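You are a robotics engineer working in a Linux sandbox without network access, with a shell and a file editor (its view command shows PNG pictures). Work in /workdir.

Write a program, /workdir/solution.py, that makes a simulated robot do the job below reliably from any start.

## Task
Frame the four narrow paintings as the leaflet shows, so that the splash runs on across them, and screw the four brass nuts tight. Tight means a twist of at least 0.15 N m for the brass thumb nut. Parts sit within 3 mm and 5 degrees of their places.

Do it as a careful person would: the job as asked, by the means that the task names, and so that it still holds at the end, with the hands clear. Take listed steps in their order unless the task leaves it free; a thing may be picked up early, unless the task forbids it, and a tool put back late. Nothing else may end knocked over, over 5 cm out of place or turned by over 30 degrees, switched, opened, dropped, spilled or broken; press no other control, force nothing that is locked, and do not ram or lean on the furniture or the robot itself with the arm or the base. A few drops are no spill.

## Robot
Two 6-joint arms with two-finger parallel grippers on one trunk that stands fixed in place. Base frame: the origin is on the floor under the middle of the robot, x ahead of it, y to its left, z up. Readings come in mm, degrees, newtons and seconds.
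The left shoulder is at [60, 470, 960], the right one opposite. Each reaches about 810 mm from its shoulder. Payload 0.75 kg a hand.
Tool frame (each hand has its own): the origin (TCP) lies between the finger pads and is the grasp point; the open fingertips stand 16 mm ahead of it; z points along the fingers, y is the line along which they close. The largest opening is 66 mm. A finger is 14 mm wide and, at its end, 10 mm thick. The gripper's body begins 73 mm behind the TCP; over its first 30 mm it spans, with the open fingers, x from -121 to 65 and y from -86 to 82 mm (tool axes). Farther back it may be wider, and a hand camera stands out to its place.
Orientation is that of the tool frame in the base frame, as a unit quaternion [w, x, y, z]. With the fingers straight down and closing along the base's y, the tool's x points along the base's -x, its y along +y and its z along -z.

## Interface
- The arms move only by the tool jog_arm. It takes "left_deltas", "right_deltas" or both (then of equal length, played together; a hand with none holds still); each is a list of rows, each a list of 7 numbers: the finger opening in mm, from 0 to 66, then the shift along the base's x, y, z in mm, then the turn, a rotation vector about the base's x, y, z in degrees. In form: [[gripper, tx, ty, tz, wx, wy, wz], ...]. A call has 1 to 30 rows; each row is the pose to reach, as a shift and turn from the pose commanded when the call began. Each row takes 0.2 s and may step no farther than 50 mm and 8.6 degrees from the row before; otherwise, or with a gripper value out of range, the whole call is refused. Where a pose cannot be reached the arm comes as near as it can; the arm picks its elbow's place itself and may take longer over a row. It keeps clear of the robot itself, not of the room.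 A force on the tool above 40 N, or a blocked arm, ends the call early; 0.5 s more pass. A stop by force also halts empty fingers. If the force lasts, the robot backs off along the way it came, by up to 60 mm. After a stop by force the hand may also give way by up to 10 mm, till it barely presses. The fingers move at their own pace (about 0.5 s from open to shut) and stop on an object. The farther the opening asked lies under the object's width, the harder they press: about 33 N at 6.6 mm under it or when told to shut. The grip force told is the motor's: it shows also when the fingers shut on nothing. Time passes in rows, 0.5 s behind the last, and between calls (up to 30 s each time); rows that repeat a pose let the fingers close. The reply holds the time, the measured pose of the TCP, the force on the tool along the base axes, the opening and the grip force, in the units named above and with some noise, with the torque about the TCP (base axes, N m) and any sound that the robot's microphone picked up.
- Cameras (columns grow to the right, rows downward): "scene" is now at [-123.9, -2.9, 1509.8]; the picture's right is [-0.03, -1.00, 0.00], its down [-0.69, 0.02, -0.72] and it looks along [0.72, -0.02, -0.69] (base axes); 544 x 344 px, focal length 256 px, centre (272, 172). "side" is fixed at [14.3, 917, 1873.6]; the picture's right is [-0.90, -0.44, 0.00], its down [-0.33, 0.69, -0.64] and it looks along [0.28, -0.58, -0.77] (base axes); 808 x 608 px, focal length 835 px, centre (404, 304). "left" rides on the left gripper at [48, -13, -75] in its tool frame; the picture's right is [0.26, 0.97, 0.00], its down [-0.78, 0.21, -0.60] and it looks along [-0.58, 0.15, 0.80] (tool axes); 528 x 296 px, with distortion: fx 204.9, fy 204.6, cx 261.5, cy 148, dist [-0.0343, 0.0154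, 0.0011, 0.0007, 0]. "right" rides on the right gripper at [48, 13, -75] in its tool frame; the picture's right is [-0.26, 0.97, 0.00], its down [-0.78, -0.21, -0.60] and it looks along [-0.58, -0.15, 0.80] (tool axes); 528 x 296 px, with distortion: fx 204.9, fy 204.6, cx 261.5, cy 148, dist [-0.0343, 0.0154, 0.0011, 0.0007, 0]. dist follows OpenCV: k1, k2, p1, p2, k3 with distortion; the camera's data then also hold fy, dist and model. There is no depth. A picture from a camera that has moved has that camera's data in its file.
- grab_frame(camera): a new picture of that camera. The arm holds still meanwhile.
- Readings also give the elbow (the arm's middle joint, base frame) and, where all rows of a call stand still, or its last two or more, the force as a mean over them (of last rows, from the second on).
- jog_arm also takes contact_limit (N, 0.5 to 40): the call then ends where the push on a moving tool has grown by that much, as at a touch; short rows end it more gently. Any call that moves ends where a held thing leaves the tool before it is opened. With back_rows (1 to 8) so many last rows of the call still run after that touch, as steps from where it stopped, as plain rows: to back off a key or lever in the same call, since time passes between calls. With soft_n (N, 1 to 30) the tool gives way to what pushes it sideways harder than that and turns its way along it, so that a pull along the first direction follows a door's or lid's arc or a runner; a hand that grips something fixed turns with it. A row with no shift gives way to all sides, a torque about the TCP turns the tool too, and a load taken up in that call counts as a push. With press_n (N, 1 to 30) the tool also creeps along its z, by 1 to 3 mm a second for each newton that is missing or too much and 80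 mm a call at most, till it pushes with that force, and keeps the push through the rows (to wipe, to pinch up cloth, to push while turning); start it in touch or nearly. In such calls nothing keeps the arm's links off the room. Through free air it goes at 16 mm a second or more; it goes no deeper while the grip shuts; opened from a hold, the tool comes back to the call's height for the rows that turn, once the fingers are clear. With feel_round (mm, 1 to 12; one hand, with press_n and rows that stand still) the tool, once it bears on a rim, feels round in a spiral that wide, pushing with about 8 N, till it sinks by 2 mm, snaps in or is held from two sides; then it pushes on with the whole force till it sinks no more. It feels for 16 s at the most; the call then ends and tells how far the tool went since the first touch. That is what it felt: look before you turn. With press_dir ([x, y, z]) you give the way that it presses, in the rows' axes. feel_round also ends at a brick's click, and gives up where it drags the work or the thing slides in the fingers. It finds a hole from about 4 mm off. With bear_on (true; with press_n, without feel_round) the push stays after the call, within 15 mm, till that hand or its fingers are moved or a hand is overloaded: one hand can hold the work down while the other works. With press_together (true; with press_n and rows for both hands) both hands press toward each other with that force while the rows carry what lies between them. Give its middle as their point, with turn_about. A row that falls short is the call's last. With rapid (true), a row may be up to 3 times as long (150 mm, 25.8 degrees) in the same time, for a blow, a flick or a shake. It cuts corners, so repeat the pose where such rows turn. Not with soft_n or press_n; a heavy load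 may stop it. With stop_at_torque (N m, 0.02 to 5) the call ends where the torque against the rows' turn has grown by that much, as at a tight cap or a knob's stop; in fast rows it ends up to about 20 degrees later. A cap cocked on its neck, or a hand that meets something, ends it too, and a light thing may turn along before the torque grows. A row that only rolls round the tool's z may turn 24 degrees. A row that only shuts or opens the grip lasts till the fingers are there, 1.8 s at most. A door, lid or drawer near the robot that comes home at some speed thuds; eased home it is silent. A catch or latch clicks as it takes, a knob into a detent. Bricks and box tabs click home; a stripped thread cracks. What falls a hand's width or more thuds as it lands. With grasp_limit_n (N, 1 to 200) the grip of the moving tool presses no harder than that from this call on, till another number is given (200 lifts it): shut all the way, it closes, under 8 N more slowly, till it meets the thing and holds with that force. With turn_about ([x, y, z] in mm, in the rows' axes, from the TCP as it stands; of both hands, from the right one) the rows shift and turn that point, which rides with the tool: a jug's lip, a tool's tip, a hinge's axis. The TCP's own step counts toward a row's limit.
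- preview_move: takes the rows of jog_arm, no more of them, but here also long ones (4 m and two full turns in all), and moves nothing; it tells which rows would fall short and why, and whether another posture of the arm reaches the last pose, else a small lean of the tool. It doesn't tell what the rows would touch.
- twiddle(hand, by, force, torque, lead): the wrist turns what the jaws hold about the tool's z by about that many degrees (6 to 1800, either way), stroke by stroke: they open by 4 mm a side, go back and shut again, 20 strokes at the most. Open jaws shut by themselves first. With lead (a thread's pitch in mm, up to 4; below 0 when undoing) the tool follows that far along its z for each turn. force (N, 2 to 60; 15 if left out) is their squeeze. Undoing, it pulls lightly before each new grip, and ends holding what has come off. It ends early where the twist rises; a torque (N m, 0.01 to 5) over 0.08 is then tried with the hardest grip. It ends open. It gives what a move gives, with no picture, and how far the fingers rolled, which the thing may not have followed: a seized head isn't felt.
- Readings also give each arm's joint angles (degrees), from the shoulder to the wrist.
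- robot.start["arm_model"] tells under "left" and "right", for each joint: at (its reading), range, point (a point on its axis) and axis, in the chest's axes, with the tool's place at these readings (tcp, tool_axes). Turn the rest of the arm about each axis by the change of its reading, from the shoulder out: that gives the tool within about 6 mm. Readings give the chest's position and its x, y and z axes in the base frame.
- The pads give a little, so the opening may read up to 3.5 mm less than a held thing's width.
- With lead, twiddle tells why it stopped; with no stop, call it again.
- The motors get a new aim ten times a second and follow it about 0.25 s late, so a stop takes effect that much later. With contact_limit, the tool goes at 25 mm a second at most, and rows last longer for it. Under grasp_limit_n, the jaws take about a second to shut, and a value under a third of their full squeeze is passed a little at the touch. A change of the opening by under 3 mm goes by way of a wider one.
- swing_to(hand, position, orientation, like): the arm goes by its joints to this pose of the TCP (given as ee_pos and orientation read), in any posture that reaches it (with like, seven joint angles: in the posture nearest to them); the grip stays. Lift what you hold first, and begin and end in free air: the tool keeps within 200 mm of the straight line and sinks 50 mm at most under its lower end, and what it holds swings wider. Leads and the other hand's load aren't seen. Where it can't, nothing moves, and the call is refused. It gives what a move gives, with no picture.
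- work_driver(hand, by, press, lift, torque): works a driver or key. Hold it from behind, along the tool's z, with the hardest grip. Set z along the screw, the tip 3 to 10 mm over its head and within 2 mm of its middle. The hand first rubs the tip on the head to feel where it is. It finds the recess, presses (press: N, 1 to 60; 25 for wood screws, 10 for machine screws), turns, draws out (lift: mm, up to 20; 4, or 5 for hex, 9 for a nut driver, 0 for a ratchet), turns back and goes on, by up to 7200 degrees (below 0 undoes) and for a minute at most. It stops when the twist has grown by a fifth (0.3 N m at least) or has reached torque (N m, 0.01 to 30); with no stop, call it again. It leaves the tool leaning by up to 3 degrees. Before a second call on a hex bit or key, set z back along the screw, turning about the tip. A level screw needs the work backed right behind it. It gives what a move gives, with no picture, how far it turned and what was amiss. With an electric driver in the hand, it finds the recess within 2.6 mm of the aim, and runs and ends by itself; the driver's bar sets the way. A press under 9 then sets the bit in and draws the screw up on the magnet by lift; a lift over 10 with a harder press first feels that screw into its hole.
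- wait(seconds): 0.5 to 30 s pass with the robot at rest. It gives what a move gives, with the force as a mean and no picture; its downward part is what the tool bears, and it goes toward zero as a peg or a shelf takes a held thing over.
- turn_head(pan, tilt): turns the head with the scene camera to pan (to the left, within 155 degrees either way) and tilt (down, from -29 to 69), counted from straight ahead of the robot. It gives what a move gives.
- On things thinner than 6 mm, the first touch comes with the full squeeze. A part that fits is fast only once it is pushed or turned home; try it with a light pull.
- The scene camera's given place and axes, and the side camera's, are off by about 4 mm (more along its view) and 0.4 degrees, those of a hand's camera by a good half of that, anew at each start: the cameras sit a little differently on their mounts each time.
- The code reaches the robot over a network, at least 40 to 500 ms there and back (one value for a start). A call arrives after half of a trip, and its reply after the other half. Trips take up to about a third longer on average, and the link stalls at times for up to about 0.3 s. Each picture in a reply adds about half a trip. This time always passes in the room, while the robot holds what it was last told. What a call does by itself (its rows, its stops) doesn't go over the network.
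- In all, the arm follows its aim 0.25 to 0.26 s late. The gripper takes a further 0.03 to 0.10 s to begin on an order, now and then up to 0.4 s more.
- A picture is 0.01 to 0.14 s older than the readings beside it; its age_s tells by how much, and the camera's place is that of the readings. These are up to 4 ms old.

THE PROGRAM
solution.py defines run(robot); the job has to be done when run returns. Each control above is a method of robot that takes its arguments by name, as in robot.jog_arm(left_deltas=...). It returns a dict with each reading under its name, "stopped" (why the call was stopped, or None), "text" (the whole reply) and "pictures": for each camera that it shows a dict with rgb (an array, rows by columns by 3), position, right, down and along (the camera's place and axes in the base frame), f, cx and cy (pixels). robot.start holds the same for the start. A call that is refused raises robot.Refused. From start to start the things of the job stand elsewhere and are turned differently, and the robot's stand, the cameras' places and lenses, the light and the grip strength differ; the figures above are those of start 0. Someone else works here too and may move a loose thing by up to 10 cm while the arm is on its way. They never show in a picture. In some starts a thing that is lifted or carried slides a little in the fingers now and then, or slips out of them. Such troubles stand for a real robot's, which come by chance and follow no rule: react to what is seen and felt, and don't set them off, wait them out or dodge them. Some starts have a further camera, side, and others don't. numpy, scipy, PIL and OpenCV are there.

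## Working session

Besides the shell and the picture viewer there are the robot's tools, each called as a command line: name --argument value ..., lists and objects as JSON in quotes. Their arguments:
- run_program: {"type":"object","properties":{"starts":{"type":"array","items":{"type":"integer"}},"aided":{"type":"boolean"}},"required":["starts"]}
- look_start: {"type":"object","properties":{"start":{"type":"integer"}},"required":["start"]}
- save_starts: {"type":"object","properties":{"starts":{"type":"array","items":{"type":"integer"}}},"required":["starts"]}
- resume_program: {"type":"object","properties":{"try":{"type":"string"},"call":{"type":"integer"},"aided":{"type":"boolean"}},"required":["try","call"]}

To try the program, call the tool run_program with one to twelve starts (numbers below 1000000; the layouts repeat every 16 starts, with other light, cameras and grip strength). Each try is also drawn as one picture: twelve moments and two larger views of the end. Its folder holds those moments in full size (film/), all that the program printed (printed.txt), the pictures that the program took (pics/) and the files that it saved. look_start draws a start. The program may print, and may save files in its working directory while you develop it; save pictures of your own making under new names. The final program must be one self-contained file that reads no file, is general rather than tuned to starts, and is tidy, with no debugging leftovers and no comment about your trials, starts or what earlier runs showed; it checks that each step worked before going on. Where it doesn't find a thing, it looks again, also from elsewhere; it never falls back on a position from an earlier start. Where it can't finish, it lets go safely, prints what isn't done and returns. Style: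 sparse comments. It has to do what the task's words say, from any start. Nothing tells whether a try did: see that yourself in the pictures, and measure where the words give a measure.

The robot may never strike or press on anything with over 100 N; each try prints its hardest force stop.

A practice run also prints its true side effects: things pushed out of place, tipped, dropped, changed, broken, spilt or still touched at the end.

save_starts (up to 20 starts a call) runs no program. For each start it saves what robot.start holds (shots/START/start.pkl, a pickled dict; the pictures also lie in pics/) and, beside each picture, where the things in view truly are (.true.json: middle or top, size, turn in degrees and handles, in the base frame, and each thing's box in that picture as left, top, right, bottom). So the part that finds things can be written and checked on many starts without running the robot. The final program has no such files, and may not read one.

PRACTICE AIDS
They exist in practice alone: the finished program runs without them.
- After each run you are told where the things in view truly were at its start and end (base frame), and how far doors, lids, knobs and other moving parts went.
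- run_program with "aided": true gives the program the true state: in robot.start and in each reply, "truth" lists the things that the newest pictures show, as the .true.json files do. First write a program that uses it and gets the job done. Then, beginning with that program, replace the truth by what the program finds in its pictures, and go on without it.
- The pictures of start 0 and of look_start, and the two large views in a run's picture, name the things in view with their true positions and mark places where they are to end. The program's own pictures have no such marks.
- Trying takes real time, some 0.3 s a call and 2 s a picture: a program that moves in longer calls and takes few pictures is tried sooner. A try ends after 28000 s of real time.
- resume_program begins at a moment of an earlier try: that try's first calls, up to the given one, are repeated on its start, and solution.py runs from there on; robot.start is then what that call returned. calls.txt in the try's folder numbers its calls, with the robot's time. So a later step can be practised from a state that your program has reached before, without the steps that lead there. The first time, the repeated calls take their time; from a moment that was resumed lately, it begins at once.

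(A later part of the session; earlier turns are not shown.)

```bash
cd /workdir && ls dev dev/src && wc -l dev/src/*.py
```

```text
dev:
art.pkl
base.py
build.sh
cam.py
ck.sh
colors.py
fiterr.py
fitfinger.py
fitfric.py
hooks.py
jbase.py
kin.py
lib.py
mont.py
moves.py
n.sh
p_a.py
p_b.py
p_data.py
pnp0.py
pnp3.pkl
s.sh
show.py
showg.py
showj.py
showw.py
src
t_board.py
t_local.py
t_plan.py
t_survey.py
track0.py
wbase.py

dev/src:
00_geometry.py
10_shapes.py
20_vision.py
25_splash.py
30_arm.py
40_calibrate.py
45_bench.py
50_plan.py
60_job.py
   97 dev/src/00_geometry.py
  125 dev/src/10_shapes.py
  228 dev/src/20_vision.py
   41 dev/src/25_splash.py
  186 dev/src/30_arm.py
   75 dev/src/40_calibrate.py
   70 dev/src/45_bench.py
  152 dev/src/50_plan.py
  277 dev/src/60_job.py
 1251 total
```

```bash
cd /workdir && cat dev/src/00_geometry.py dev/src/10_shapes.py dev/src/20_vision.py
```

```text
"""Frames four paintings: blocks, paintings, long rails, short rails, thumb nuts.

Lengths are in mm and angles in degrees. A pose is a 4 x 4 matrix. A part's frame has its origin
in the middle of its underside and x along its length.
"""
import functools
import itertools
from dataclasses import dataclass

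import cv2
import numpy as np
from scipy.optimize import least_squares
from scipy.spatial import ConvexHull
from scipy.spatial.transform import Rotation


class Trouble(Exception):
    """A step that did not work."""


# ---------------------------------------------------------------- geometry

def pose(shift=(0, 0, 0), turn=(0, 0, 0)):
    T = np.eye(4)
    T[:3, :3] = cv2.Rodrigues(np.radians(np.asarray(turn, float)))[0]
    T[:3, 3] = shift
    return T


def flat(x, y, z, yaw=0):
    return pose((x, y, z), (0, 0, yaw))


def inv(T):
    out = np.eye(4)
    out[:3, :3] = T[:3, :3].T
    out[:3, 3] = -T[:3, 3] @ T[:3, :3]
    return out


def apply(T, points):
    return np.asarray(points, float) @ T[:3, :3].T + T[:3, 3]


def moved(T, shift):
    return pose(shift) @ T


def raised(T, height):
    return moved(T, (0, 0, height))


def turned(T, turn):
    """T turned about its own origin, by a rotation vector in the outer axes."""
    out = pose(turn=turn) @ T
    out[:3, 3] = T[:3, 3]
    return out


def rotvec(R):
    return Rotation.from_matrix(R[:3, :3]).as_rotvec(degrees=True)


def gap(A, B):
    """Shift and turn from A to B, in A's axes."""
    D = inv(A) @ B
    return np.r_[D[:3, 3], rotvec(D)]


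def yaw_of(T):
    return np.degrees(np.arctan2(T[1, 0], T[0, 0]))


def tilt_of(T):
    return np.degrees(np.arccos(min(abs(T[2, 2]), 1)))


def levelled(T):
    return flat(*T[:3, 3], yaw_of(T))


def unit(v):
    return v / (np.linalg.norm(v, axis=-1, keepdims=True) + 1e-12)


def ramp(value, zero, one):
    return np.clip((value - zero) / (one - zero), 0, 1)


def grid(*axes):
    return np.stack(np.meshgrid(*axes, indexing='ij'), -1).reshape(-1, len(axes)).astype(float)


def span(half, step):
    return np.linspace(-half, half, 2 * int(np.ceil(half / step)) + 1)


# ---------------------------------------------------------------- the parts

def cuboid(length, width, low, high, x=0, chamfer=0):
    levels = [(0, low), (0, high - chamfer), (chamfer, high)] if chamfer else [(0, low), (0, high)]
    return np.array([(x + a * (length / 2 - c), b * (width / 2 - c), z)
                     for c, z in levels for a in (-1, 1) for b in (-1, 1)], float)


def lathe(profile, x=0, y=0, sides=16):
    angles = np.arange(sides) * 2 * np.pi / sides
    return np.array([(x + r * np.cos(a), y + r * np.sin(a), z) for r, z in profile for a in angles])


def edge_samples(corners, step=4):
    """Rows of point, tangent, the two faces' normals and the length that the point stands for."""
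    hull = ConvexHull(corners)
    normals, rows = hull.equations[:, :3], []
    for i, triangle in enumerate(hull.simplices):
        for k, j in enumerate(hull.neighbors[i]):
            if j > i and normals[i] @ normals[j] < 0.9999:
                a, b = corners[np.delete(triangle, k)]
                length = np.linalg.norm(b - a)
                count = int(np.ceil(length / step))
                rows += [np.r_[a + (n + 0.5) / count * (b - a), (b - a) / length,
                               normals[i], normals[j], length / count] for n in range(count)]
    return np.array(rows)


FACES = ('canvas', 'light')  # sought at the edge of the top face, not at the outline


class Shape:
    """Convex pieces, each with the colour that its outline is sought in (or None)."""

    def __init__(self, *pieces):
        self.colours = [colour for _, colour in pieces]
        self.boxes = np.array([(corners.min(0), corners.max(0)) for corners, _ in pieces])
        self.length, self.width, self.height = self.boxes[:, 1].max(0) - self.boxes[:, 0].min(0)
        self.edges = []
        for k, (corners, colour) in enumerate(pieces):
            rows = edge_samples(corners)
            if colour in FACES:
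                rows = rows[rows[:, 2] > self.height - 0.1]
            others = np.delete(self.boxes, k, 0)
            self.edges.append(rows[distance_to(others, rows[:, :3]) > 0.1])

    def outline(self, eye):
        """For each piece the edge samples that bound it as seen from the eye."""
        for k, (rows, colour) in enumerate(zip(self.edges, self.colours)):
            ray = eye - rows[:, :3]
            facing = [(ray * rows[:, n:n + 3]).sum(1) > 0 for n in (6, 9)]
            if colour in FACES:
                yield k, rows
            elif colour:
                yield k, rows[facing[0] != facing[1]]

    def hides(self, points, eye, but=None):
        """Which of the points have a piece between them and the eye."""
        boxes = self.boxes if but is None else np.delete(self.boxes, but, 0)
        ray = unit(eye - points)[:, None, None] + 1e-9
        t = (boxes + [[-0.7], [0.7]] - points[:, None, None]) / ray
        enter, leave = t.min(2).max(2), t.max(2).min(2)
        return ((enter < leave) & (leave > 2.5)).any(1)


def distance_to(boxes, points):
    if not len(boxes):
        return np.full(len(points), np.inf)
    out = np.maximum(boxes[:, 0] - points[:, None], points[:, None] - boxes[:, 1])
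    return (np.linalg.norm(np.maximum(out, 0), axis=2) + np.minimum(out.max(2), 0)).min(1)


def rail(length, lap_low):
    laps = [(cuboid(20, 20, lap_low, lap_low + 12, x), 'rail') for x in (10 - length / 2, length / 2 - 10)]
    return Shape((cuboid(length - 40, 20, 0, 24), 'rail'), *laps)


PLATE = 6
ROWS = (97.5, 32.5, -32.5, -97.5)
STUDS = [(x, y) for x in (97, -97) for y in (144.5, -144.5)]
BOARD = Shape((cuboid(214, 309, 0, PLATE), 'dark'),
              *[(lathe([(4, PLATE), (4, 15.5), (2.5, 17)], x, y, 12), 'pale') for x in (-40, 40) for y in ROWS],
              *[(lathe([(3, PLATE), (3, 39)], x, y, 4), None) for x, y in STUDS])
SHAPES = {
    'board': BOARD,
    'block': Shape((cuboid(129, 29, 0, 15, chamfer=1.5), 'pine')),
    'painting': Shape((cuboid(150, 50, 0, 16), 'canvas')),
    'long rail': rail(309, 0),
    'short rail': rail(214, 12),
    'nut': Shape((lathe([(10.5, 0), (10.5, 14), (8.5, 16)], sides=24), 'brass')),
}

COUNTS = {'painting': 4, 'long rail': 2, 'short rail': 2, 'block': 4, 'nut': 4}
MAT_TOP, TABLE_TOP = 746, 740


@dataclass(eq=False)
class Part:
    kind: str
    pose: np.ndarray
    state: str = 'loose'
    panel: int = None

    @property
    def shape(self):
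        return SHAPES[self.kind]


def plan_distance(kind, T, points):
    """How far the points are outside a part's ground plan."""
    half = np.array([SHAPES[kind].length, SHAPES[kind].width]) / 2
    return distance_to(np.array([[-half, half]]), apply(inv(T), points)[:, :2])


@functools.cache
def plan_points(kind):
    points = grid(span(SHAPES[kind].length / 2, 6), span(SHAPES[kind].width / 2, 6), [0])
    return points[np.linalg.norm(points, axis=1) < 12] if kind == 'nut' else points


def apart(kind, T, other, U):
    """The room between two parts in plan; below zero where they overlap."""
    return plan_distance(other, U, apply(T, plan_points(kind))).min()


# ---------------------------------------------------------------- seeing

FINGER = [
    np.array([(8.6, 0, 15.7), (-1.4, 0, 15.7), (8.6, 1, 15.7), (-1.4, 1, 15.7), (21.5, 21, -45),
              (21.5, 25.7, -45), (-22.4, 6, -45), (-22.4, 25.7, -45)]),
    np.array([(x, y, z) for x, z in ((22.2, -40), (27, -45.7), (27, -53), (22.2, -59)) for y in (21, 26.5)]
             + [(x, y, z) for x, z in ((-22.4, -45), (-27, -70)) for y in (6, 26)] + [(20, 25, -66)]),
]
FINGERTIP = Shape((np.array([(3.6 + s * x, y, z) for x, thick, z in ((5, 1, 15.7), (13.2, 15, -20))
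                             for y in (0.2, thick) for s in (-1, 1)]), 'dark'),
                  (cuboid(30, 40, -30, -20, x=3.6), None))


class View:
    """A picture, the pose of its camera and what is hidden in it."""

    def __init__(self, picture, camera=None):
        self.rgb = picture['rgb'].astype(np.float32)
        self.focal = np.array([picture['f'], picture.get('fy', picture['f'])])
        self.centre = np.array([picture['cx'], picture['cy']])
        self.lens = picture.get('dist', np.zeros(5))
        if camera is None:
            camera = pose(picture['position'])
            axes = np.transpose([picture['right'], picture['down'], picture['along']])
            camera[:3, :3] = Rotation.from_matrix(axes).as_matrix()
        self.camera = camera
        self.free = np.zeros(self.rgb.shape[:2], np.float32)
        self.free[2:-2, 2:-2] = 1
        self.smooth = cv2.GaussianBlur(self.rgb, (0, 0), 0.6)
        log = np.log(self.smooth + 4)
        self.tone = np.dstack([log[..., 0] - log[..., 1], log[..., 1] - log[..., 2], log[..., 1]])
        self.colours = {}

    @property
    def eye(self):
        return self.camera[:3, 3]

    def project(self, points):
        P = (points - self.eye) @ self.camera[:3, :3]
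        depth = np.maximum(P[..., 2], 1e-3)
        x, y = np.clip(P[..., 0] / depth, -9, 9), np.clip(P[..., 1] / depth, -9, 9)
        k1, k2, p1, p2, k3 = self.lens
        r2 = np.minimum(x * x + y * y, 4)
        gain = 1 + r2 * (k1 + r2 * (k2 + r2 * k3))
        return np.stack([x * gain + 2 * p1 * x * y + p2 * (r2 + 2 * x * x),
                         y * gain + 2 * p2 * x * y + p1 * (r2 + 2 * y * y)], -1) * self.focal + self.centre

    @staticmethod
    def read(image, pixels):
        uv = pixels.reshape(-1, 2).astype(np.float32)
        padded = np.zeros((-(-(len(uv) + 1) // 512) * 512, 2), np.float32)
        padded[:len(uv)] = uv
        values = cv2.remap(image, padded.reshape(-1, 512, 2), None, cv2.INTER_LINEAR)
        return values.reshape(-1, *image.shape[2:])[:len(uv)].reshape(pixels.shape[:-1] + image.shape[2:])

    def sees(self, points):
        return self.read(self.free, self.project(points)) > 0.99

    def cover(self, solids, margin):
        mask = np.zeros(self.free.shape, np.uint8)
        for corners in solids:
            cv2.fillConvexPoly(mask, cv2.convexHull(np.round(self.project(corners)).astype(np.int32)), 1)
        self.free[cv2.dilate(mask, cv2.getStructuringElement(cv2.MORPH_ELLIPSE, (2 * margin + 1,) * 2)) > 0] = 0

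    def cover_fingers(self, tool, opening, margin):
        self.cover([apply(tool, (piece + (0, opening / 2, 0)) * (1, side, 1))
                    for piece in FINGER for side in (-1, 1)], margin)

    def mat_tint(self, ground):
        """The commonest tint at the ground points that are not dark, and how many have it."""
        tones = self.read(self.tone, self.project(ground[self.sees(ground)]))
        if len(tones) < 50:
            return 0, None
        tints = tones[tones[:, 2] > np.percentile(tones[:, 2], 85) - 0.7, :2]
        alike = np.linalg.norm(tints[::len(tints) // 200 + 1, None] - tints, axis=2) < 0.035
        most = alike[alike.sum(1).argmax()]
        return most.sum(), np.median(tints[most], 0)

    def sort_colours(self, tint, ground):
        """Rates each pixel for each material, against the mat's tint and brightness."""
        tones = self.read(self.tone, self.project(ground[self.sees(ground)])) - (*tint, 0)
        levels = np.r_[tones[np.linalg.norm(tones[:, :2], axis=1) < 0.05, 2],
                       tones[np.linalg.norm(tones[:, :2] + 0.155, axis=1) < 0.05, 2] - 0.2]
        level = np.median(levels[levels > 4.4]) if (levels > 4.4).sum() > 30 else 5
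        red, yellow, light = np.moveaxis(self.tone - (*tint, level), 2, 0).astype(np.float32)
        golden = yellow - red
        grey = ramp(red + yellow, -0.1, -0.2) * ramp(golden, 0.09, 0.05)
        dark = ramp(light, -0.35, -0.85) * ramp(red + yellow, 0.15, -0.05)
        gold = ramp(golden, 0.17, 0.3) * ramp(red, -0.2, -0.12)
        self.colours = {
            'dark': dark,
            'pale': 1 - dark,
            'light': ramp(light, -0.3, 0.15),
            'brass': np.maximum(gold, cv2.morphologyEx(gold, cv2.MORPH_CLOSE, np.ones((27, 27))) * ramp(light, 0.25, 0.4)),
            'pine': ramp(golden, 0.04, 0.085) * ramp(golden, 0.3, 0.22) * ramp(red, 0.11, 0.085) * (1 - dark),
            'rail': ramp(red, 0.045, 0.095) * ramp(golden, 0.24, 0.15),
            'canvas': np.minimum(grey * (0.35 + 0.65 * ramp(light, 0.28, 0.48)) + ramp(golden, 0.06, 0.2)
                                 * ramp(red - 0.3 * golden, 0.02, -0.02) + ramp(light, -0.2, -0.6) * grey, 1),
        }

    def find_edges(self, pixels, normals, colour, radius):
        """Along each normal: where the colour ends, and how sure that is."""
        steps = np.arange(-radius - 2, radius + 2.1, 0.5)
        line = pixels[:, None] + steps[:, None] * normals[:, None]
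        rgb, share = self.read(self.smooth, line), self.read(self.colours[colour], line)
        slope = np.linalg.norm(rgb[:, 5:-3] - rgb[:, 3:-5], axis=2)
        slope *= self.read(self.free, line[:, 4:-4])
        fall = np.clip(share[:, :-8] - share[:, 8:], 0, 1)
        peak = (slope[:, 1:-1] >= slope[:, :-2]) & (slope[:, 1:-1] > slope[:, 2:])
        merit = peak * (np.minimum(slope, 30) ** 0.5 * (0.1 + fall) / (1 + (steps[4:-4] / radius) ** 2))[:, 1:-1]
        row, best = np.arange(len(line)), merit.argmax(1) + 1
        a, b, c = (slope[row, best + k] for k in (-1, 0, 1))
        offset = steps[best + 4] + 0.25 * np.clip((c - a) / (2 * b - a - c + 1e-6), -1, 1)
        return offset, peak[row, best - 1] * ramp(b, 2, 10) * ramp(fall[row, best], -0.15, 0.35)


@dataclass
class Fit:
    pose: np.ndarray
    information: np.ndarray
    match: float
    ends: float
    seen: float


def fit(view, members, guess, sigma, radii=(4, 2, 2), others=()):
    """Fits a rigid group of (shape, pose in the group) to the edges in the picture.

    sigma is the doubt about the guess in its own axes; others are (shape, pose) that may hide it.
    """
    T, prior = guess, np.diag(1 / np.square(sigma))
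    nudges = [pose(d[:3], d[3:]) for d in 0.01 * np.eye(6)]
    for radius in radii:
        points, normals, goals, weights, lengths = trace(view, members, T, radius, others)
        if len(points) < 4:
            return Fit(guess, np.zeros((6, 6)), 0, 0, 0)
        across = lambda X: (view.project(apply(X, points)) * normals).sum(1)
        for scale in (radius, radius / 2, radius / 3, radius / 3):
            now = across(T)
            slopes = np.transpose([across(T @ nudge) - now for nudge in nudges]) / 0.01
            weighted = slopes.T * weights * lengths / 5 / (1 + ((goals - now) / scale) ** 2) ** 2
            information = weighted @ slopes / 0.7 ** 2
            step = np.linalg.solve(information + prior, weighted @ (goals - now) / 0.7 ** 2 - prior @ gap(guess, T))
            T = T @ pose(step[:3], step[3:])
    hit = ramp(weights, 0.05, 0.3) * ramp(abs(goals - across(T)), 1.5, 0.7)
    lengthwise = lengths * slopes[:, 0] ** 2
    return Fit(T, information, np.average(hit, weights=lengths), (hit @ lengthwise + 1) / (lengthwise.sum() + 1),
               lengths.sum())


def trace(view, members, T, radius, others):
    """The group's visible outline points, and where the picture has an edge near each."""
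    placed = [(shape, T @ place) for shape, place in members]
    eyes = [apply(inv(X), view.eye) for _, X in placed + list(others)]
    rows = [np.zeros((0, 8))]
    for n, (shape, X) in enumerate(placed):
        pieces = list(shape.outline(eyes[n]))
        edges = np.vstack([e[~shape.hides(e[:, :3], eyes[n], but=k)] for k, e in pieces])
        colours = np.concatenate([np.repeat(shape.colours[k], (~shape.hides(e[:, :3], eyes[n], but=k)).sum())
                                  for k, e in pieces])
        points = apply(X, edges[:, :3])
        keep = view.sees(points)
        for m, (other, Y) in enumerate(placed + list(others)):
            if m != n:
                keep[keep] = ~other.hides(apply(inv(Y), points[keep]), eyes[m])
        for colour in set(colours[keep]):
            e, P = edges[keep & (colours == colour)], points[keep & (colours == colour)]
            pixels = view.project(P)
            along = (view.project(P + 0.1 * e[:, 3:6] @ X[:3, :3].T) - pixels) / 0.1
            outward = e[:, 6:9] + e[:, 9:12]
            if colour in FACES:
                outward[:, 2] = 0
            normals = unit(along[:, ::-1] * (1, -1))
            normals *= np.sign(((view.project(P + 0.1 * outward @ X[:3, :3].T) - pixels) * normals).sum(1))[:, None]
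            offsets, weights = view.find_edges(pixels, normals, colour, radius)
            lengths = np.minimum(np.linalg.norm(along, axis=1) * e[:, 12], 6)
            rows.append(np.c_[apply(inv(T), P), normals, (pixels * normals).sum(1) + offsets, weights, lengths])
    rows = np.vstack(rows)
    return rows[:, :3], rows[:, 3:5], rows[:, 5], rows[:, 6], rows[:, 7]


@functools.cache
def rim(kind, inset):
    """Points round a part's ground plan, with their outward normals and the part's span in z."""
    shape = SHAPES[kind]
    if kind == 'nut':
        normals = lathe([(1, 0)], sides=12)[:, :2]
        points = normals * shape.width / 2
    else:
        half = np.array([shape.length, shape.width]) / 2
        sides = [(x, s * half[1], 0, s) for x in np.linspace(6 - half[0], half[0] - 6, 11) for s in (-1, 1)]
        across = np.linspace(6 - half[1], half[1] - 6, 9 if kind == 'board' else 3)
        table = np.array(sides + [(s * half[0], y, s, 0) for y in across for s in (-1, 1)])
        points, normals = table[:, :2], table[:, 2:]
    boxes = shape.boxes[:1] if kind == 'board' else shape.boxes
    under = [boxes[np.argmin([distance_to(b[None, :, :2], p[None])[0] for b in boxes])] for p in points]
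    return points - inset * normals, normals, np.array(under)[:, :, 2]


def rate(view, kind, places, margin):
    """How well each place (x, y, z, yaw) has the kind's colour inside and not around it, up to 1."""
    places = np.asarray(places, np.float32)
    colour = view.colours[SHAPES[kind].colours[0]]
    cos, sin = np.cos(np.radians(places[:, 3:])), np.sin(np.radians(places[:, 3:]))
    spin = lambda v: np.stack([cos * v[:, 0] - sin * v[:, 1], sin * v[:, 0] + cos * v[:, 1]], -1)
    inner, normals, heights = rim(kind, min(margin, SHAPES[kind].width / 3))
    inner, outer = (places[:, None, :2] + spin(p) for p in (inner, rim(kind, -margin)[0]))
    near = (spin(normals) * (view.eye[:2] - outer)).sum(-1) > 0
    inside = view.project(np.dstack([inner, places[:, 2:3] + heights[:, 1]]))
    outside = view.project(np.dstack([outer, places[:, 2:3] + np.where(near, heights[:, 0], heights[:, 1])]))
    weights = np.where(abs(normals[:, 0]) > 0.99, 2.5, 1) if kind != 'nut' else np.ones(len(normals))
    seen_in, seen_out = view.read(view.free, inside) * weights, view.read(view.free, outside) * weights
    filled = (view.read(colour, inside) * seen_in).sum(1) / (seen_in.sum(1) + 1)
    spilt = (view.read(colour, outside) * seen_out).sum(1) / (seen_out.sum(1) + 1)
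    return (filled - spilt) * ramp(np.minimum(seen_in.sum(1), seen_out.sum(1)) / weights.sum(), 0.1, 0.35)


def climb(view, kind, place, steps, margin):
    """Improves a place step by step; steps are (mm, degrees)."""
    for shift, turn in steps:
        turns = span(turn, turn) if kind != 'nut' else [0]
        trials = place + grid(span(2 * shift, shift), span(2 * shift, shift), [0], turns)
        score = rate(view, kind, trials, margin)
        level = score >= score.max() - 0.01
        place = trials[level].mean(0)
    return place, score.max()
```

```bash
cd /workdir && cat dev/src/25_splash.py dev/src/30_arm.py dev/src/40_calibrate.py dev/src/45_bench.py
```

```text
# The leaflet's picture from above, one block for each painting: white, black (#), gold (O), mixed.
SPLASH = """
    .... .... ..o. ooOO
    .... .... ..Oo OoOx
    .... .... .ooO x:OO
    .... ...o xxoO ooOO
    .... ...: xxxO o.oo
    .::. oo.: #xx: o...
    :##x ##:: .xx. o...
    .### ##xx ooO. ....
    :o## ##:x x... ....
    #:## ##:: :... ....
    x:## ##:. .... ....
    :xo: ##:. .... ....
"""
PAINTS = {'.': (1, 1, 1), ':': (0.62, 0.62, 0.63), '#': (0.25, 0.25, 0.27),
          'o': (0.95, 0.87, 0.66), 'O': (0.9, 0.74, 0.33), 'x': (0.6, 0.52, 0.3)}
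PANELS = np.array([[PAINTS[c] for c in row] for row in SPLASH.split()]).reshape(12, 4, 4, 3).swapaxes(0, 1)


def panel_misfit(view, T):
    """How unlike each panel the painting at T looks: as it lies, and turned round."""
    points = apply(T, grid(np.linspace(72, -72, 36), np.linspace(22, -22, 12), [16]))
    rgb, seen = view.read(view.smooth, view.project(points)), view.sees(points)
    white = np.median(rgb[rgb[:, 2] >= np.percentile(rgb[:, 2], 75)], 0)
    cells = (rgb / white).reshape(12, 3, 4, 3, 3).mean((1, 3))
    seen = seen.reshape(12, 3, 4, 3).all((1, 3))
    return np.transpose([(np.square(PANELS[:, ::way, ::way] - cells).sum(3) * seen).sum((1, 2)) for way in (1, -1)])


@functools.cache
def light_outline(panel):
    """A painting's shape with only those edges that stand out against the dark backboard."""
    shape = Shape((cuboid(150, 50, 0, 16), 'light'))
    x, y = shape.edges[0][:, :2].T
    rows = [np.clip((75 + reach - x) // 12.5, 0, 11).astype(int) for reach in (-5, 5)]
    column = np.clip((25 - y) // 12.5, 0, 3).astype(int)
    shape.edges[0] = shape.edges[0][np.all([PANELS[panel][row, column, 0] > 0.8 for row in rows], 0)]
    return shape


# ---------------------------------------------------------------- the arms

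DOWN = pose(turn=(0, 180, 0))
UPPER_ARM, FOREARM, HAND = np.array([59.55, 0, 300]), 300, 199.7
REACH = 598
JOINT_RANGE = np.array([(-170, -100, 15, -100, 15, -170), (170, 69.5, 172, 100, 122, 170)])
MOUNT = {'left': pose((47.67, -12.68, -75), (-31.18, -23.98, 72.42)),
         'right': pose((47.67, 12.68, -75), (-25.71, -33.37, 100.78))}
# Doubt about the joint zeros, the arm's stand (shift, turn) and the camera's mount (shift, turn).
DOUBT = np.array([0.7, 0.7, 0.7, 3.5, 3.5, 3.5, 10, 10, 6, 0.4, 0.4, 0.7, 3, 2, 3, 0.25, 0.25, 0.25])


def orientation(quaternion):
    w, x, y, z = quaternion
    return Rotation.from_quat([x, y, z, w]).as_rotvec(degrees=True)


class Arm:
    """One arm. `error` maps its readings to true poses; `aim` is the commanded joint angles."""

    def __init__(self, robot, side):
        self.robot, self.side = robot, side
        self.sign = 1 if side == 'left' else -1
        self.shoulder = np.array([60, 470 * self.sign, 960.0])
        self.rest = flat(250, 570 * self.sign, 960) @ DOWN
        self.error = np.zeros(len(DOUBT))
        self.grip = 66
        self.take(robot.start)
        self.aim = None

    def chain(self, q):
        s = self.sign
        return (pose(self.shoulder, (0, 0, -s * q[0])) @ pose(turn=(0, q[1], 0))
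                @ pose(UPPER_ARM, (0, q[2] - 90, 0)) @ pose((FOREARM, 0, 0), (-s * q[3], 0, 0))
                @ pose(turn=(0, q[4], 0)) @ pose(turn=(-s * q[5], 0, 0)) @ pose((HAND, 0, 0), (0, 90, 0)))

    def unchain(self, T):
        x, y, z, tcp = np.moveaxis(T[..., :3, :], (-1, -2), (0, 1))
        wrist = ((tcp - HAND * z).T - self.shoulder).T
        a, b = np.linalg.norm(UPPER_ARM), FOREARM
        d = np.minimum(np.linalg.norm(wrist, axis=0), a + b - 0.5)
        bend = np.arctan2(UPPER_ARM[0], UPPER_ARM[2])
        pan = np.arctan2(wrist[1], wrist[0])
        rise = np.arctan2(wrist[2], np.hypot(*wrist[:2])) + np.arccos((a * a + d * d - b * b) / (2 * a * d))
        elbow = np.pi - np.arccos((a * a + b * b - d * d) / (2 * a * b)) + bend
        dip = elbow - rise - bend
        ahead = np.array([np.cos(pan) * np.cos(dip), np.sin(pan) * np.cos(dip), -np.sin(dip)])
        beside = np.array([-np.sin(pan), np.cos(pan), 0 * pan])
        roll = np.arctan2((beside * z).sum(0), -(np.cross(ahead, beside, axis=0) * z).sum(0))
        pitch = np.arccos(np.clip((ahead * z).sum(0), -1, 1))
        spin = np.arctan2((ahead * y).sum(0), -(ahead * x).sum(0))
        s = self.sign
        return np.degrees(np.stack([-s * pan, np.pi / 2 - rise - bend, elbow, -s * roll, pitch, -s * spin], -1))

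    def stand(self, error):
        return pose(self.shoulder + error[6:9], error[9:12]) @ pose(-self.shoulder)

    def tool_at(self, q, error):
        return self.stand(error) @ self.chain(q + error[:6])

    def camera_at(self, q, error):
        return self.tool_at(q, error) @ turned(moved(MOUNT[self.side], error[12:15]), error[15:])

    @property
    def tool(self):
        return self.tool_at(self.q, self.error)

    def joints(self, T):
        return self.unchain(inv(self.stand(self.error)) @ T) - self.error[:6]

    def stretch(self, T):
        """How far the wrist is from the shoulder; it counts more where the upper arm gets no lower."""
        wrist = T[..., :3, 3] - HAND * T[..., :3, 2] - self.shoulder - self.error[6:9]
        radius, height = np.hypot(wrist[..., 0], wrist[..., 1]), wrist[..., 2]
        return np.maximum(np.hypot(radius, height), np.hypot(np.maximum(radius - 300, 0), height - 58) + 298)

    def reaches(self, T):
        q = self.joints(T)
        return (self.stretch(T) <= REACH) & ((q > JOINT_RANGE[0]) & (q < JOINT_RANGE[1])).all(-1)

    def within_reach(self, T):
        """T, drawn level toward the shoulder as far as need be."""
        back = np.r_[unit((self.shoulder - T[:3, 3] + HAND * T[:3, 2])[:2]), 0]
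        for _ in range(200):
            if self.stretch(T) <= REACH:
                break
            T = moved(T, 2 * back)
        return T

    def take(self, reply):
        """Takes in a reply; the rounded joint angles and tool pose together give finer angles."""
        coarse = np.delete(reply[self.side + '_joint angles'], 2)
        read = pose(reply[self.side + '_ee_pos'], orientation(reply[self.side + '_orientation']))
        scale = np.array([0.1, 0.1, 0.1, 0.05, 0.05, 0.05])
        miss = lambda q: np.r_[gap(read, self.chain(q)) / scale, (q - coarse) / 0.04]
        slopes = np.transpose([miss(coarse + d) - miss(coarse) for d in 0.01 * np.eye(6)]) / 0.01
        self.q = coarse - np.linalg.lstsq(slopes, miss(coarse), rcond=None)[0]
        self.opening = reply[self.side + '_opening']
        self.reply = reply

    def play(self, q):
        """Where gravity leaves each joint from its aim, and how far friction holds it either way."""
        radius = np.hypot(*(apply(self.chain(q), (0, 0, -HAND)) - self.shoulder)[:2]) - 280
        low = np.array([-0.18, radius / 700, -0.2, -0.25, -0.25, -0.28])
        high = np.array([0.18, 1.7 + radius / 225, 0.88, 0.25, 0.25, 0.28])
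        return (low + high) / 2, (high - low) / 2

    def send(self, aims, **options):
        while aims:
            start, rows = self.chain(self.aim), []
            for q in aims[:30]:
                T = self.chain(q)
                if rows and abs(q - self.aim).max() > 110:
                    break
                rows.append([float(v) for v in (self.grip, *(T - start)[:3, 3], *rotvec(T @ inv(start)))])
            self.aim, aims = aims[len(rows) - 1], aims[len(rows):]
            self.take(self.robot.jog_arm(**{self.side + '_deltas': rows}, rapid=True, **options))
            if self.reply['stopped'] or 'out of reach' in self.reply['text']:
                self.aim = self.q - self.play(self.q)[0]
                return False
        return True

    def path(self, start, goal, step):
        """Joint angles along the straight line between two postures, turning about the vertical."""
        A, B = self.tool_at(start, self.error), self.tool_at(goal, self.error)
        yaw = self.sign * (goal - start) @ (-1, 0, 0, 0, 0, 1)
        yaw += rotvec(pose(turn=(0, 0, -yaw)) @ B @ inv(A))[2]
        shift, lean = (B - A)[:3, 3], rotvec(pose(turn=(0, 0, -yaw)) @ B @ inv(A))
        least = max(np.linalg.norm(shift) / step, (abs(goal - start) / (6, 6, 9, 10, 10, 14)).max(), 2)
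        for count in itertools.count(int(np.ceil(least))):
            route = [start]
            for t in np.arange(1, count) / count:
                t *= 1.5 - 0.5 * t * t
                q = self.joints(self.within_reach(moved(turned(turned(A, t * lean), (0, 0, t * yaw)), t * shift)))
                q[5] += 360 * np.round((route[-1][5] - q[5]) / 360)
                route.append(np.clip(q, *JOINT_RANGE))
            route.append(goal)
            turns = [np.linalg.norm(gap(self.chain(a), self.chain(b))[3:]) for a, b in zip(route, route[1:])]
            if max(turns) < 22 or count > 60:
                return route[1:]

    def follow(self, route, pressing=False):
        """Goes through the postures, aiming off against gravity and friction."""
        aims, last, way = [], self.q, np.zeros(6)
        for q in route + route[-1:]:
            going = abs(q - last) > 0.06
            way, last = np.where(going, np.sign(q - last), way), np.where(going, q, last)
            way[1] = 1 if pressing else way[1]
            sag, friction = self.play(q)
            aims.append(q - sag + way * friction)
        return self.send(aims + [route[-1] - sag])

    def move(self, *poses, step=40):
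        postures = [self.q] + [self.joints(T) for T in poses]
        return self.follow([q for a, b in zip(postures, postures[1:]) for q in self.path(a, b, step)])

    def settle(self, T, points, tolerance):
        """Nudges the joints till the points (in the tool's frame) are where T has them, in plan."""
        for _ in range(5):
            miss = (apply(self.tool, points) - apply(T, points))[:, :2]
            if np.linalg.norm(miss, axis=1).max() < tolerance:
                return
            self.follow([self.joints(moved(T, (0, 0, np.clip(self.tool[2, 3] - T[2, 3], -1, 3))))])

    def swing(self, T):
        """Goes by the joints, in free air; after it the commanded pose is known exactly."""
        q = self.joints(T)
        self.aim = q - self.play(q)[0]
        goal = self.chain(self.aim)
        x, y, z, w = Rotation.from_matrix(goal[:3, :3]).as_quat()
        self.take(self.robot.swing_to(hand=self.side, position=goal[:3, 3].tolist(),
                                      orientation=[float(v) for v in (w, x, y, z)],
                                      like=np.insert(self.aim, 2, 0).tolist()))

    def set_grip(self, opening):
        self.grip = opening
        self.send([self.aim] * 2)

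    def look(self, margin=4):
        view = View(self.robot.grab_frame(camera=self.side)['pictures'][self.side],
                    self.camera_at(self.q, self.error))
        if margin is not None:
            view.cover_fingers(self.tool, self.opening, margin)
        return view


# ---------------------------------------------------------------- calibration

# Yaw of the hand, its lean (about x, about y) and the camera's distance, for the left arm.
SIGHTINGS = [(-50, (0, 0), 330), (0, (0, 0), 230), (60, (-10, 0), 300), (115, (-15, -10), 240),
             (105, (5, -20), 200), (-60, (-25, 5), 170), (-130, (0, -15), 250), (-175, (-15, -10), 200)]


def leaning(arm, T, lean):
    """T turned so that the wrist comes toward the shoulder."""
    back = unit((arm.shoulder - T[:3, 3])[:2])
    return turned(T, lean * np.array([-back[1], back[0], 0]))


def sighting(arm, target, yaw, lean, distance):
    """A pose from which the free upper part of the hand's picture shows the target."""
    sight = MOUNT[arm.side] @ np.r_[distance * unit(np.array([0, -0.3, 1])), 1]
    T = turned(flat(*target, yaw) @ DOWN, (*lean, 0))
    for extra in range(0, 21, 5):
        trial = leaning(arm, T, extra) @ pose(-sight[:3])
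        if arm.stretch(trial) < REACH - 15:
            break
    return arm.within_reach(raised(trial, max(0, target[2] + 110 - trial[2, 3])))


def whitening(found, noise):
    covariance = np.linalg.inv(found.information + 1e-4 * np.eye(6)) + np.diag(np.square(noise))
    return np.linalg.cholesky(np.linalg.inv(covariance)).T


class Calibration:
    """Fits an arm's error to what its camera saw of the board and of its own fingers."""

    def __init__(self, arm, board):
        self.arm, self.board, self.terms = arm, board, []

    def add_fingers(self, view):
        arm, half = self.arm, self.arm.opening / 2
        tips = [(FINGERTIP, pose((0, half, 0))), (FINGERTIP, flat(7.2, -half, 0, 180))]
        found = fit(view, tips, arm.tool, [3, 2, 3, 0.3, 0.3, 0.3], (16, 10, 5, 2, 2))
        if found.match > 0.5:
            seen, q, W = inv(view.camera) @ found.pose, arm.q, whitening(found, [0.25] * 3 + [0.5] * 3)
            self.add(lambda e: W @ gap(seen, inv(arm.camera_at(q, e)) @ arm.tool_at(q, e)))
        return found.match > 0.5

    def add_board(self, view, first):
        arm = self.arm
        guess = self.rough_board(view) if first else self.board
        found = fit(view, [(BOARD, np.eye(4))], guess, [15, 15, 15, 3, 3, 3], (14, 8, 4, 2, 2))
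        good = found.match > 0.65 and found.seen > 250
        if good:
            seen, q, W = inv(view.camera) @ found.pose, arm.q, whitening(found, [0.3] * 3 + [0.08] * 3)
            self.add(lambda e: W @ gap(seen, inv(arm.camera_at(q, e)) @ self.board))
        return good

    def rough_board(self, view):
        """Tries the wrist's zeros in steps; gives the board as the present calibration would see it."""
        arm, assumed = self.arm, view.camera
        places = np.r_[self.board[:3, 3], yaw_of(self.board)] + grid(span(16, 8), span(16, 8), [0], [0])
        best = (-np.inf, None)
        for zeros in grid(*[span(7.5, 2.5)] * 3):
            view.camera = arm.camera_at(arm.q, arm.error + np.r_[0, 0, 0, zeros, np.zeros(12)])
            score = rate(view, 'board', places, 6) + rate(view, 'board', places, 15)
            if score.max() > best[0]:
                best = (score.max(), inv(view.camera) @ flat(*places[score.argmax()]))
        view.camera = assumed
        return assumed @ best[1]

    def add(self, term):
        self.terms.append(term)
        misses = lambda e: np.concatenate([e / DOUBT] + [term(e) for term in self.terms])
        result = least_squares(misses, self.arm.error, loss='soft_l1', f_scale=2, x_scale=DOUBT, max_nfev=15)
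        self.arm.error = result.x
        self.spread = np.sqrt(np.mean(result.fun[len(DOUBT):] ** 2))


# ---------------------------------------------------------------- the workbench

class Bench:
    """The mat and the standing leaflet, which lie round the place where the board is at first."""

    def __init__(self, board):
        self.origin = flat(*board[:2, 3], 0)
        self.mat = board[:2, 3] + np.array([(-140, -450), (230, 450)])
        self.area = board[:2, 3] + np.array([(-140, -660), (400, 660)])
        leaflet = [(x, y, z) for x, z in ((249, 741), (396, 1005), (440, 741)) for y in (-212, 212)]
        self.leaflet = ConvexHull(apply(self.origin, leaflet)).equations

    def inside_mat(self, points):
        """How far the points are inside the mat's edge."""
        return -distance_to(self.mat[None], np.asarray(points)[:, :2])

    def height(self, points):
        return np.where(self.inside_mat(points) > 0, MAT_TOP, TABLE_TOP)

    def ground(self, corners, step=8):
        points = grid(np.arange(*corners[:, 0], step), np.arange(*corners[:, 1], step))
        return np.c_[points, self.height(points)]

    def from_leaflet(self, points):
        return (points @ self.leaflet[:, :3].T + self.leaflet[:, 3]).max(1)

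    def candidates(self, view, kind, area, taken, count, level):
        """Places in the area that look like a part of the kind: (score, kind, pose)."""
        shape = SHAPES[kind]
        centres = self.ground(area, 3 if kind == 'nut' else 6)
        centres[:, 2] = level or centres[:, 2]
        tops = centres + (0, 0, shape.height)
        colour = view.read(view.colours[shape.colours[0]], view.project(tops))
        centres = centres[((colour > 0.5) | ~view.sees(tops)) & (self.from_leaflet(centres) > 5)]
        for other, U in taken:
            centres = centres[plan_distance(other, U, centres) > shape.width / 2 - 6]
        if not len(centres):
            return
        yaws = np.arange(0, 1 if kind == 'nut' else 180, 900 / shape.length)
        scores = np.array([rate(view, kind, np.c_[centres, np.full(len(centres), yaw)], 8) for yaw in yaws])
        places, scores = np.c_[centres, yaws[scores.argmax(0)]], scores.max(0)
        for _ in range(count + 5):
            if scores.max() < 0.2:
                return
            best, turn = places[scores.argmax()], 300 / shape.length
            scores[np.linalg.norm(places[:, :2] - best[:2], axis=1) < max(shape.width * 0.7, 18)] = 0
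            place, score = climb(view, kind, best, [(2.5, turn), (1.2, turn / 2)], 5 if view.eye[2] > 1200 else 3)
            yield score, kind, flat(*place)

    def detect(self, view, counts, area, taken=(), level=None):
        """Up to counts[kind] parts of each kind, clear of each other and of the taken (kind, pose)."""
        found = []
        for group in (['painting'], ['long rail', 'short rail', 'block'], ['nut']):
            offers = [offer for kind in group if counts.get(kind)
                      for offer in self.candidates(view, kind, area, list(taken) + found, counts[kind], level)]
            for score, kind, T in sorted(offers, key=lambda offer: -offer[0]):
                if (score > 0.36 and sum(k == kind for k, _ in found) < counts[kind]
                        and all(apart(kind, T, *rival) > -6 for rival in list(taken) + found)):
                    found.append((kind, T))
        return found

    def refine(self, view, kind, T, others):
        """Fits a loose part's pose; at the mat's edge it may lie aslant."""
        inside = self.inside_mat(apply(T, plan_points(kind)))
        lean = 0.3 if inside.min() > 4 or inside.max() < -4 else 1
        tilts = np.minimum(lean ** 3 * 350 / np.array([SHAPES[kind].width, SHAPES[kind].length]), 8) + 0.2
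        return fit(view, [(SHAPES[kind], np.eye(4))], T, [4, 4, 3.5 * lean, *tilts, 0.01 if kind == 'nut' else 3],
                   (6, 4, 2, 2), others)
```

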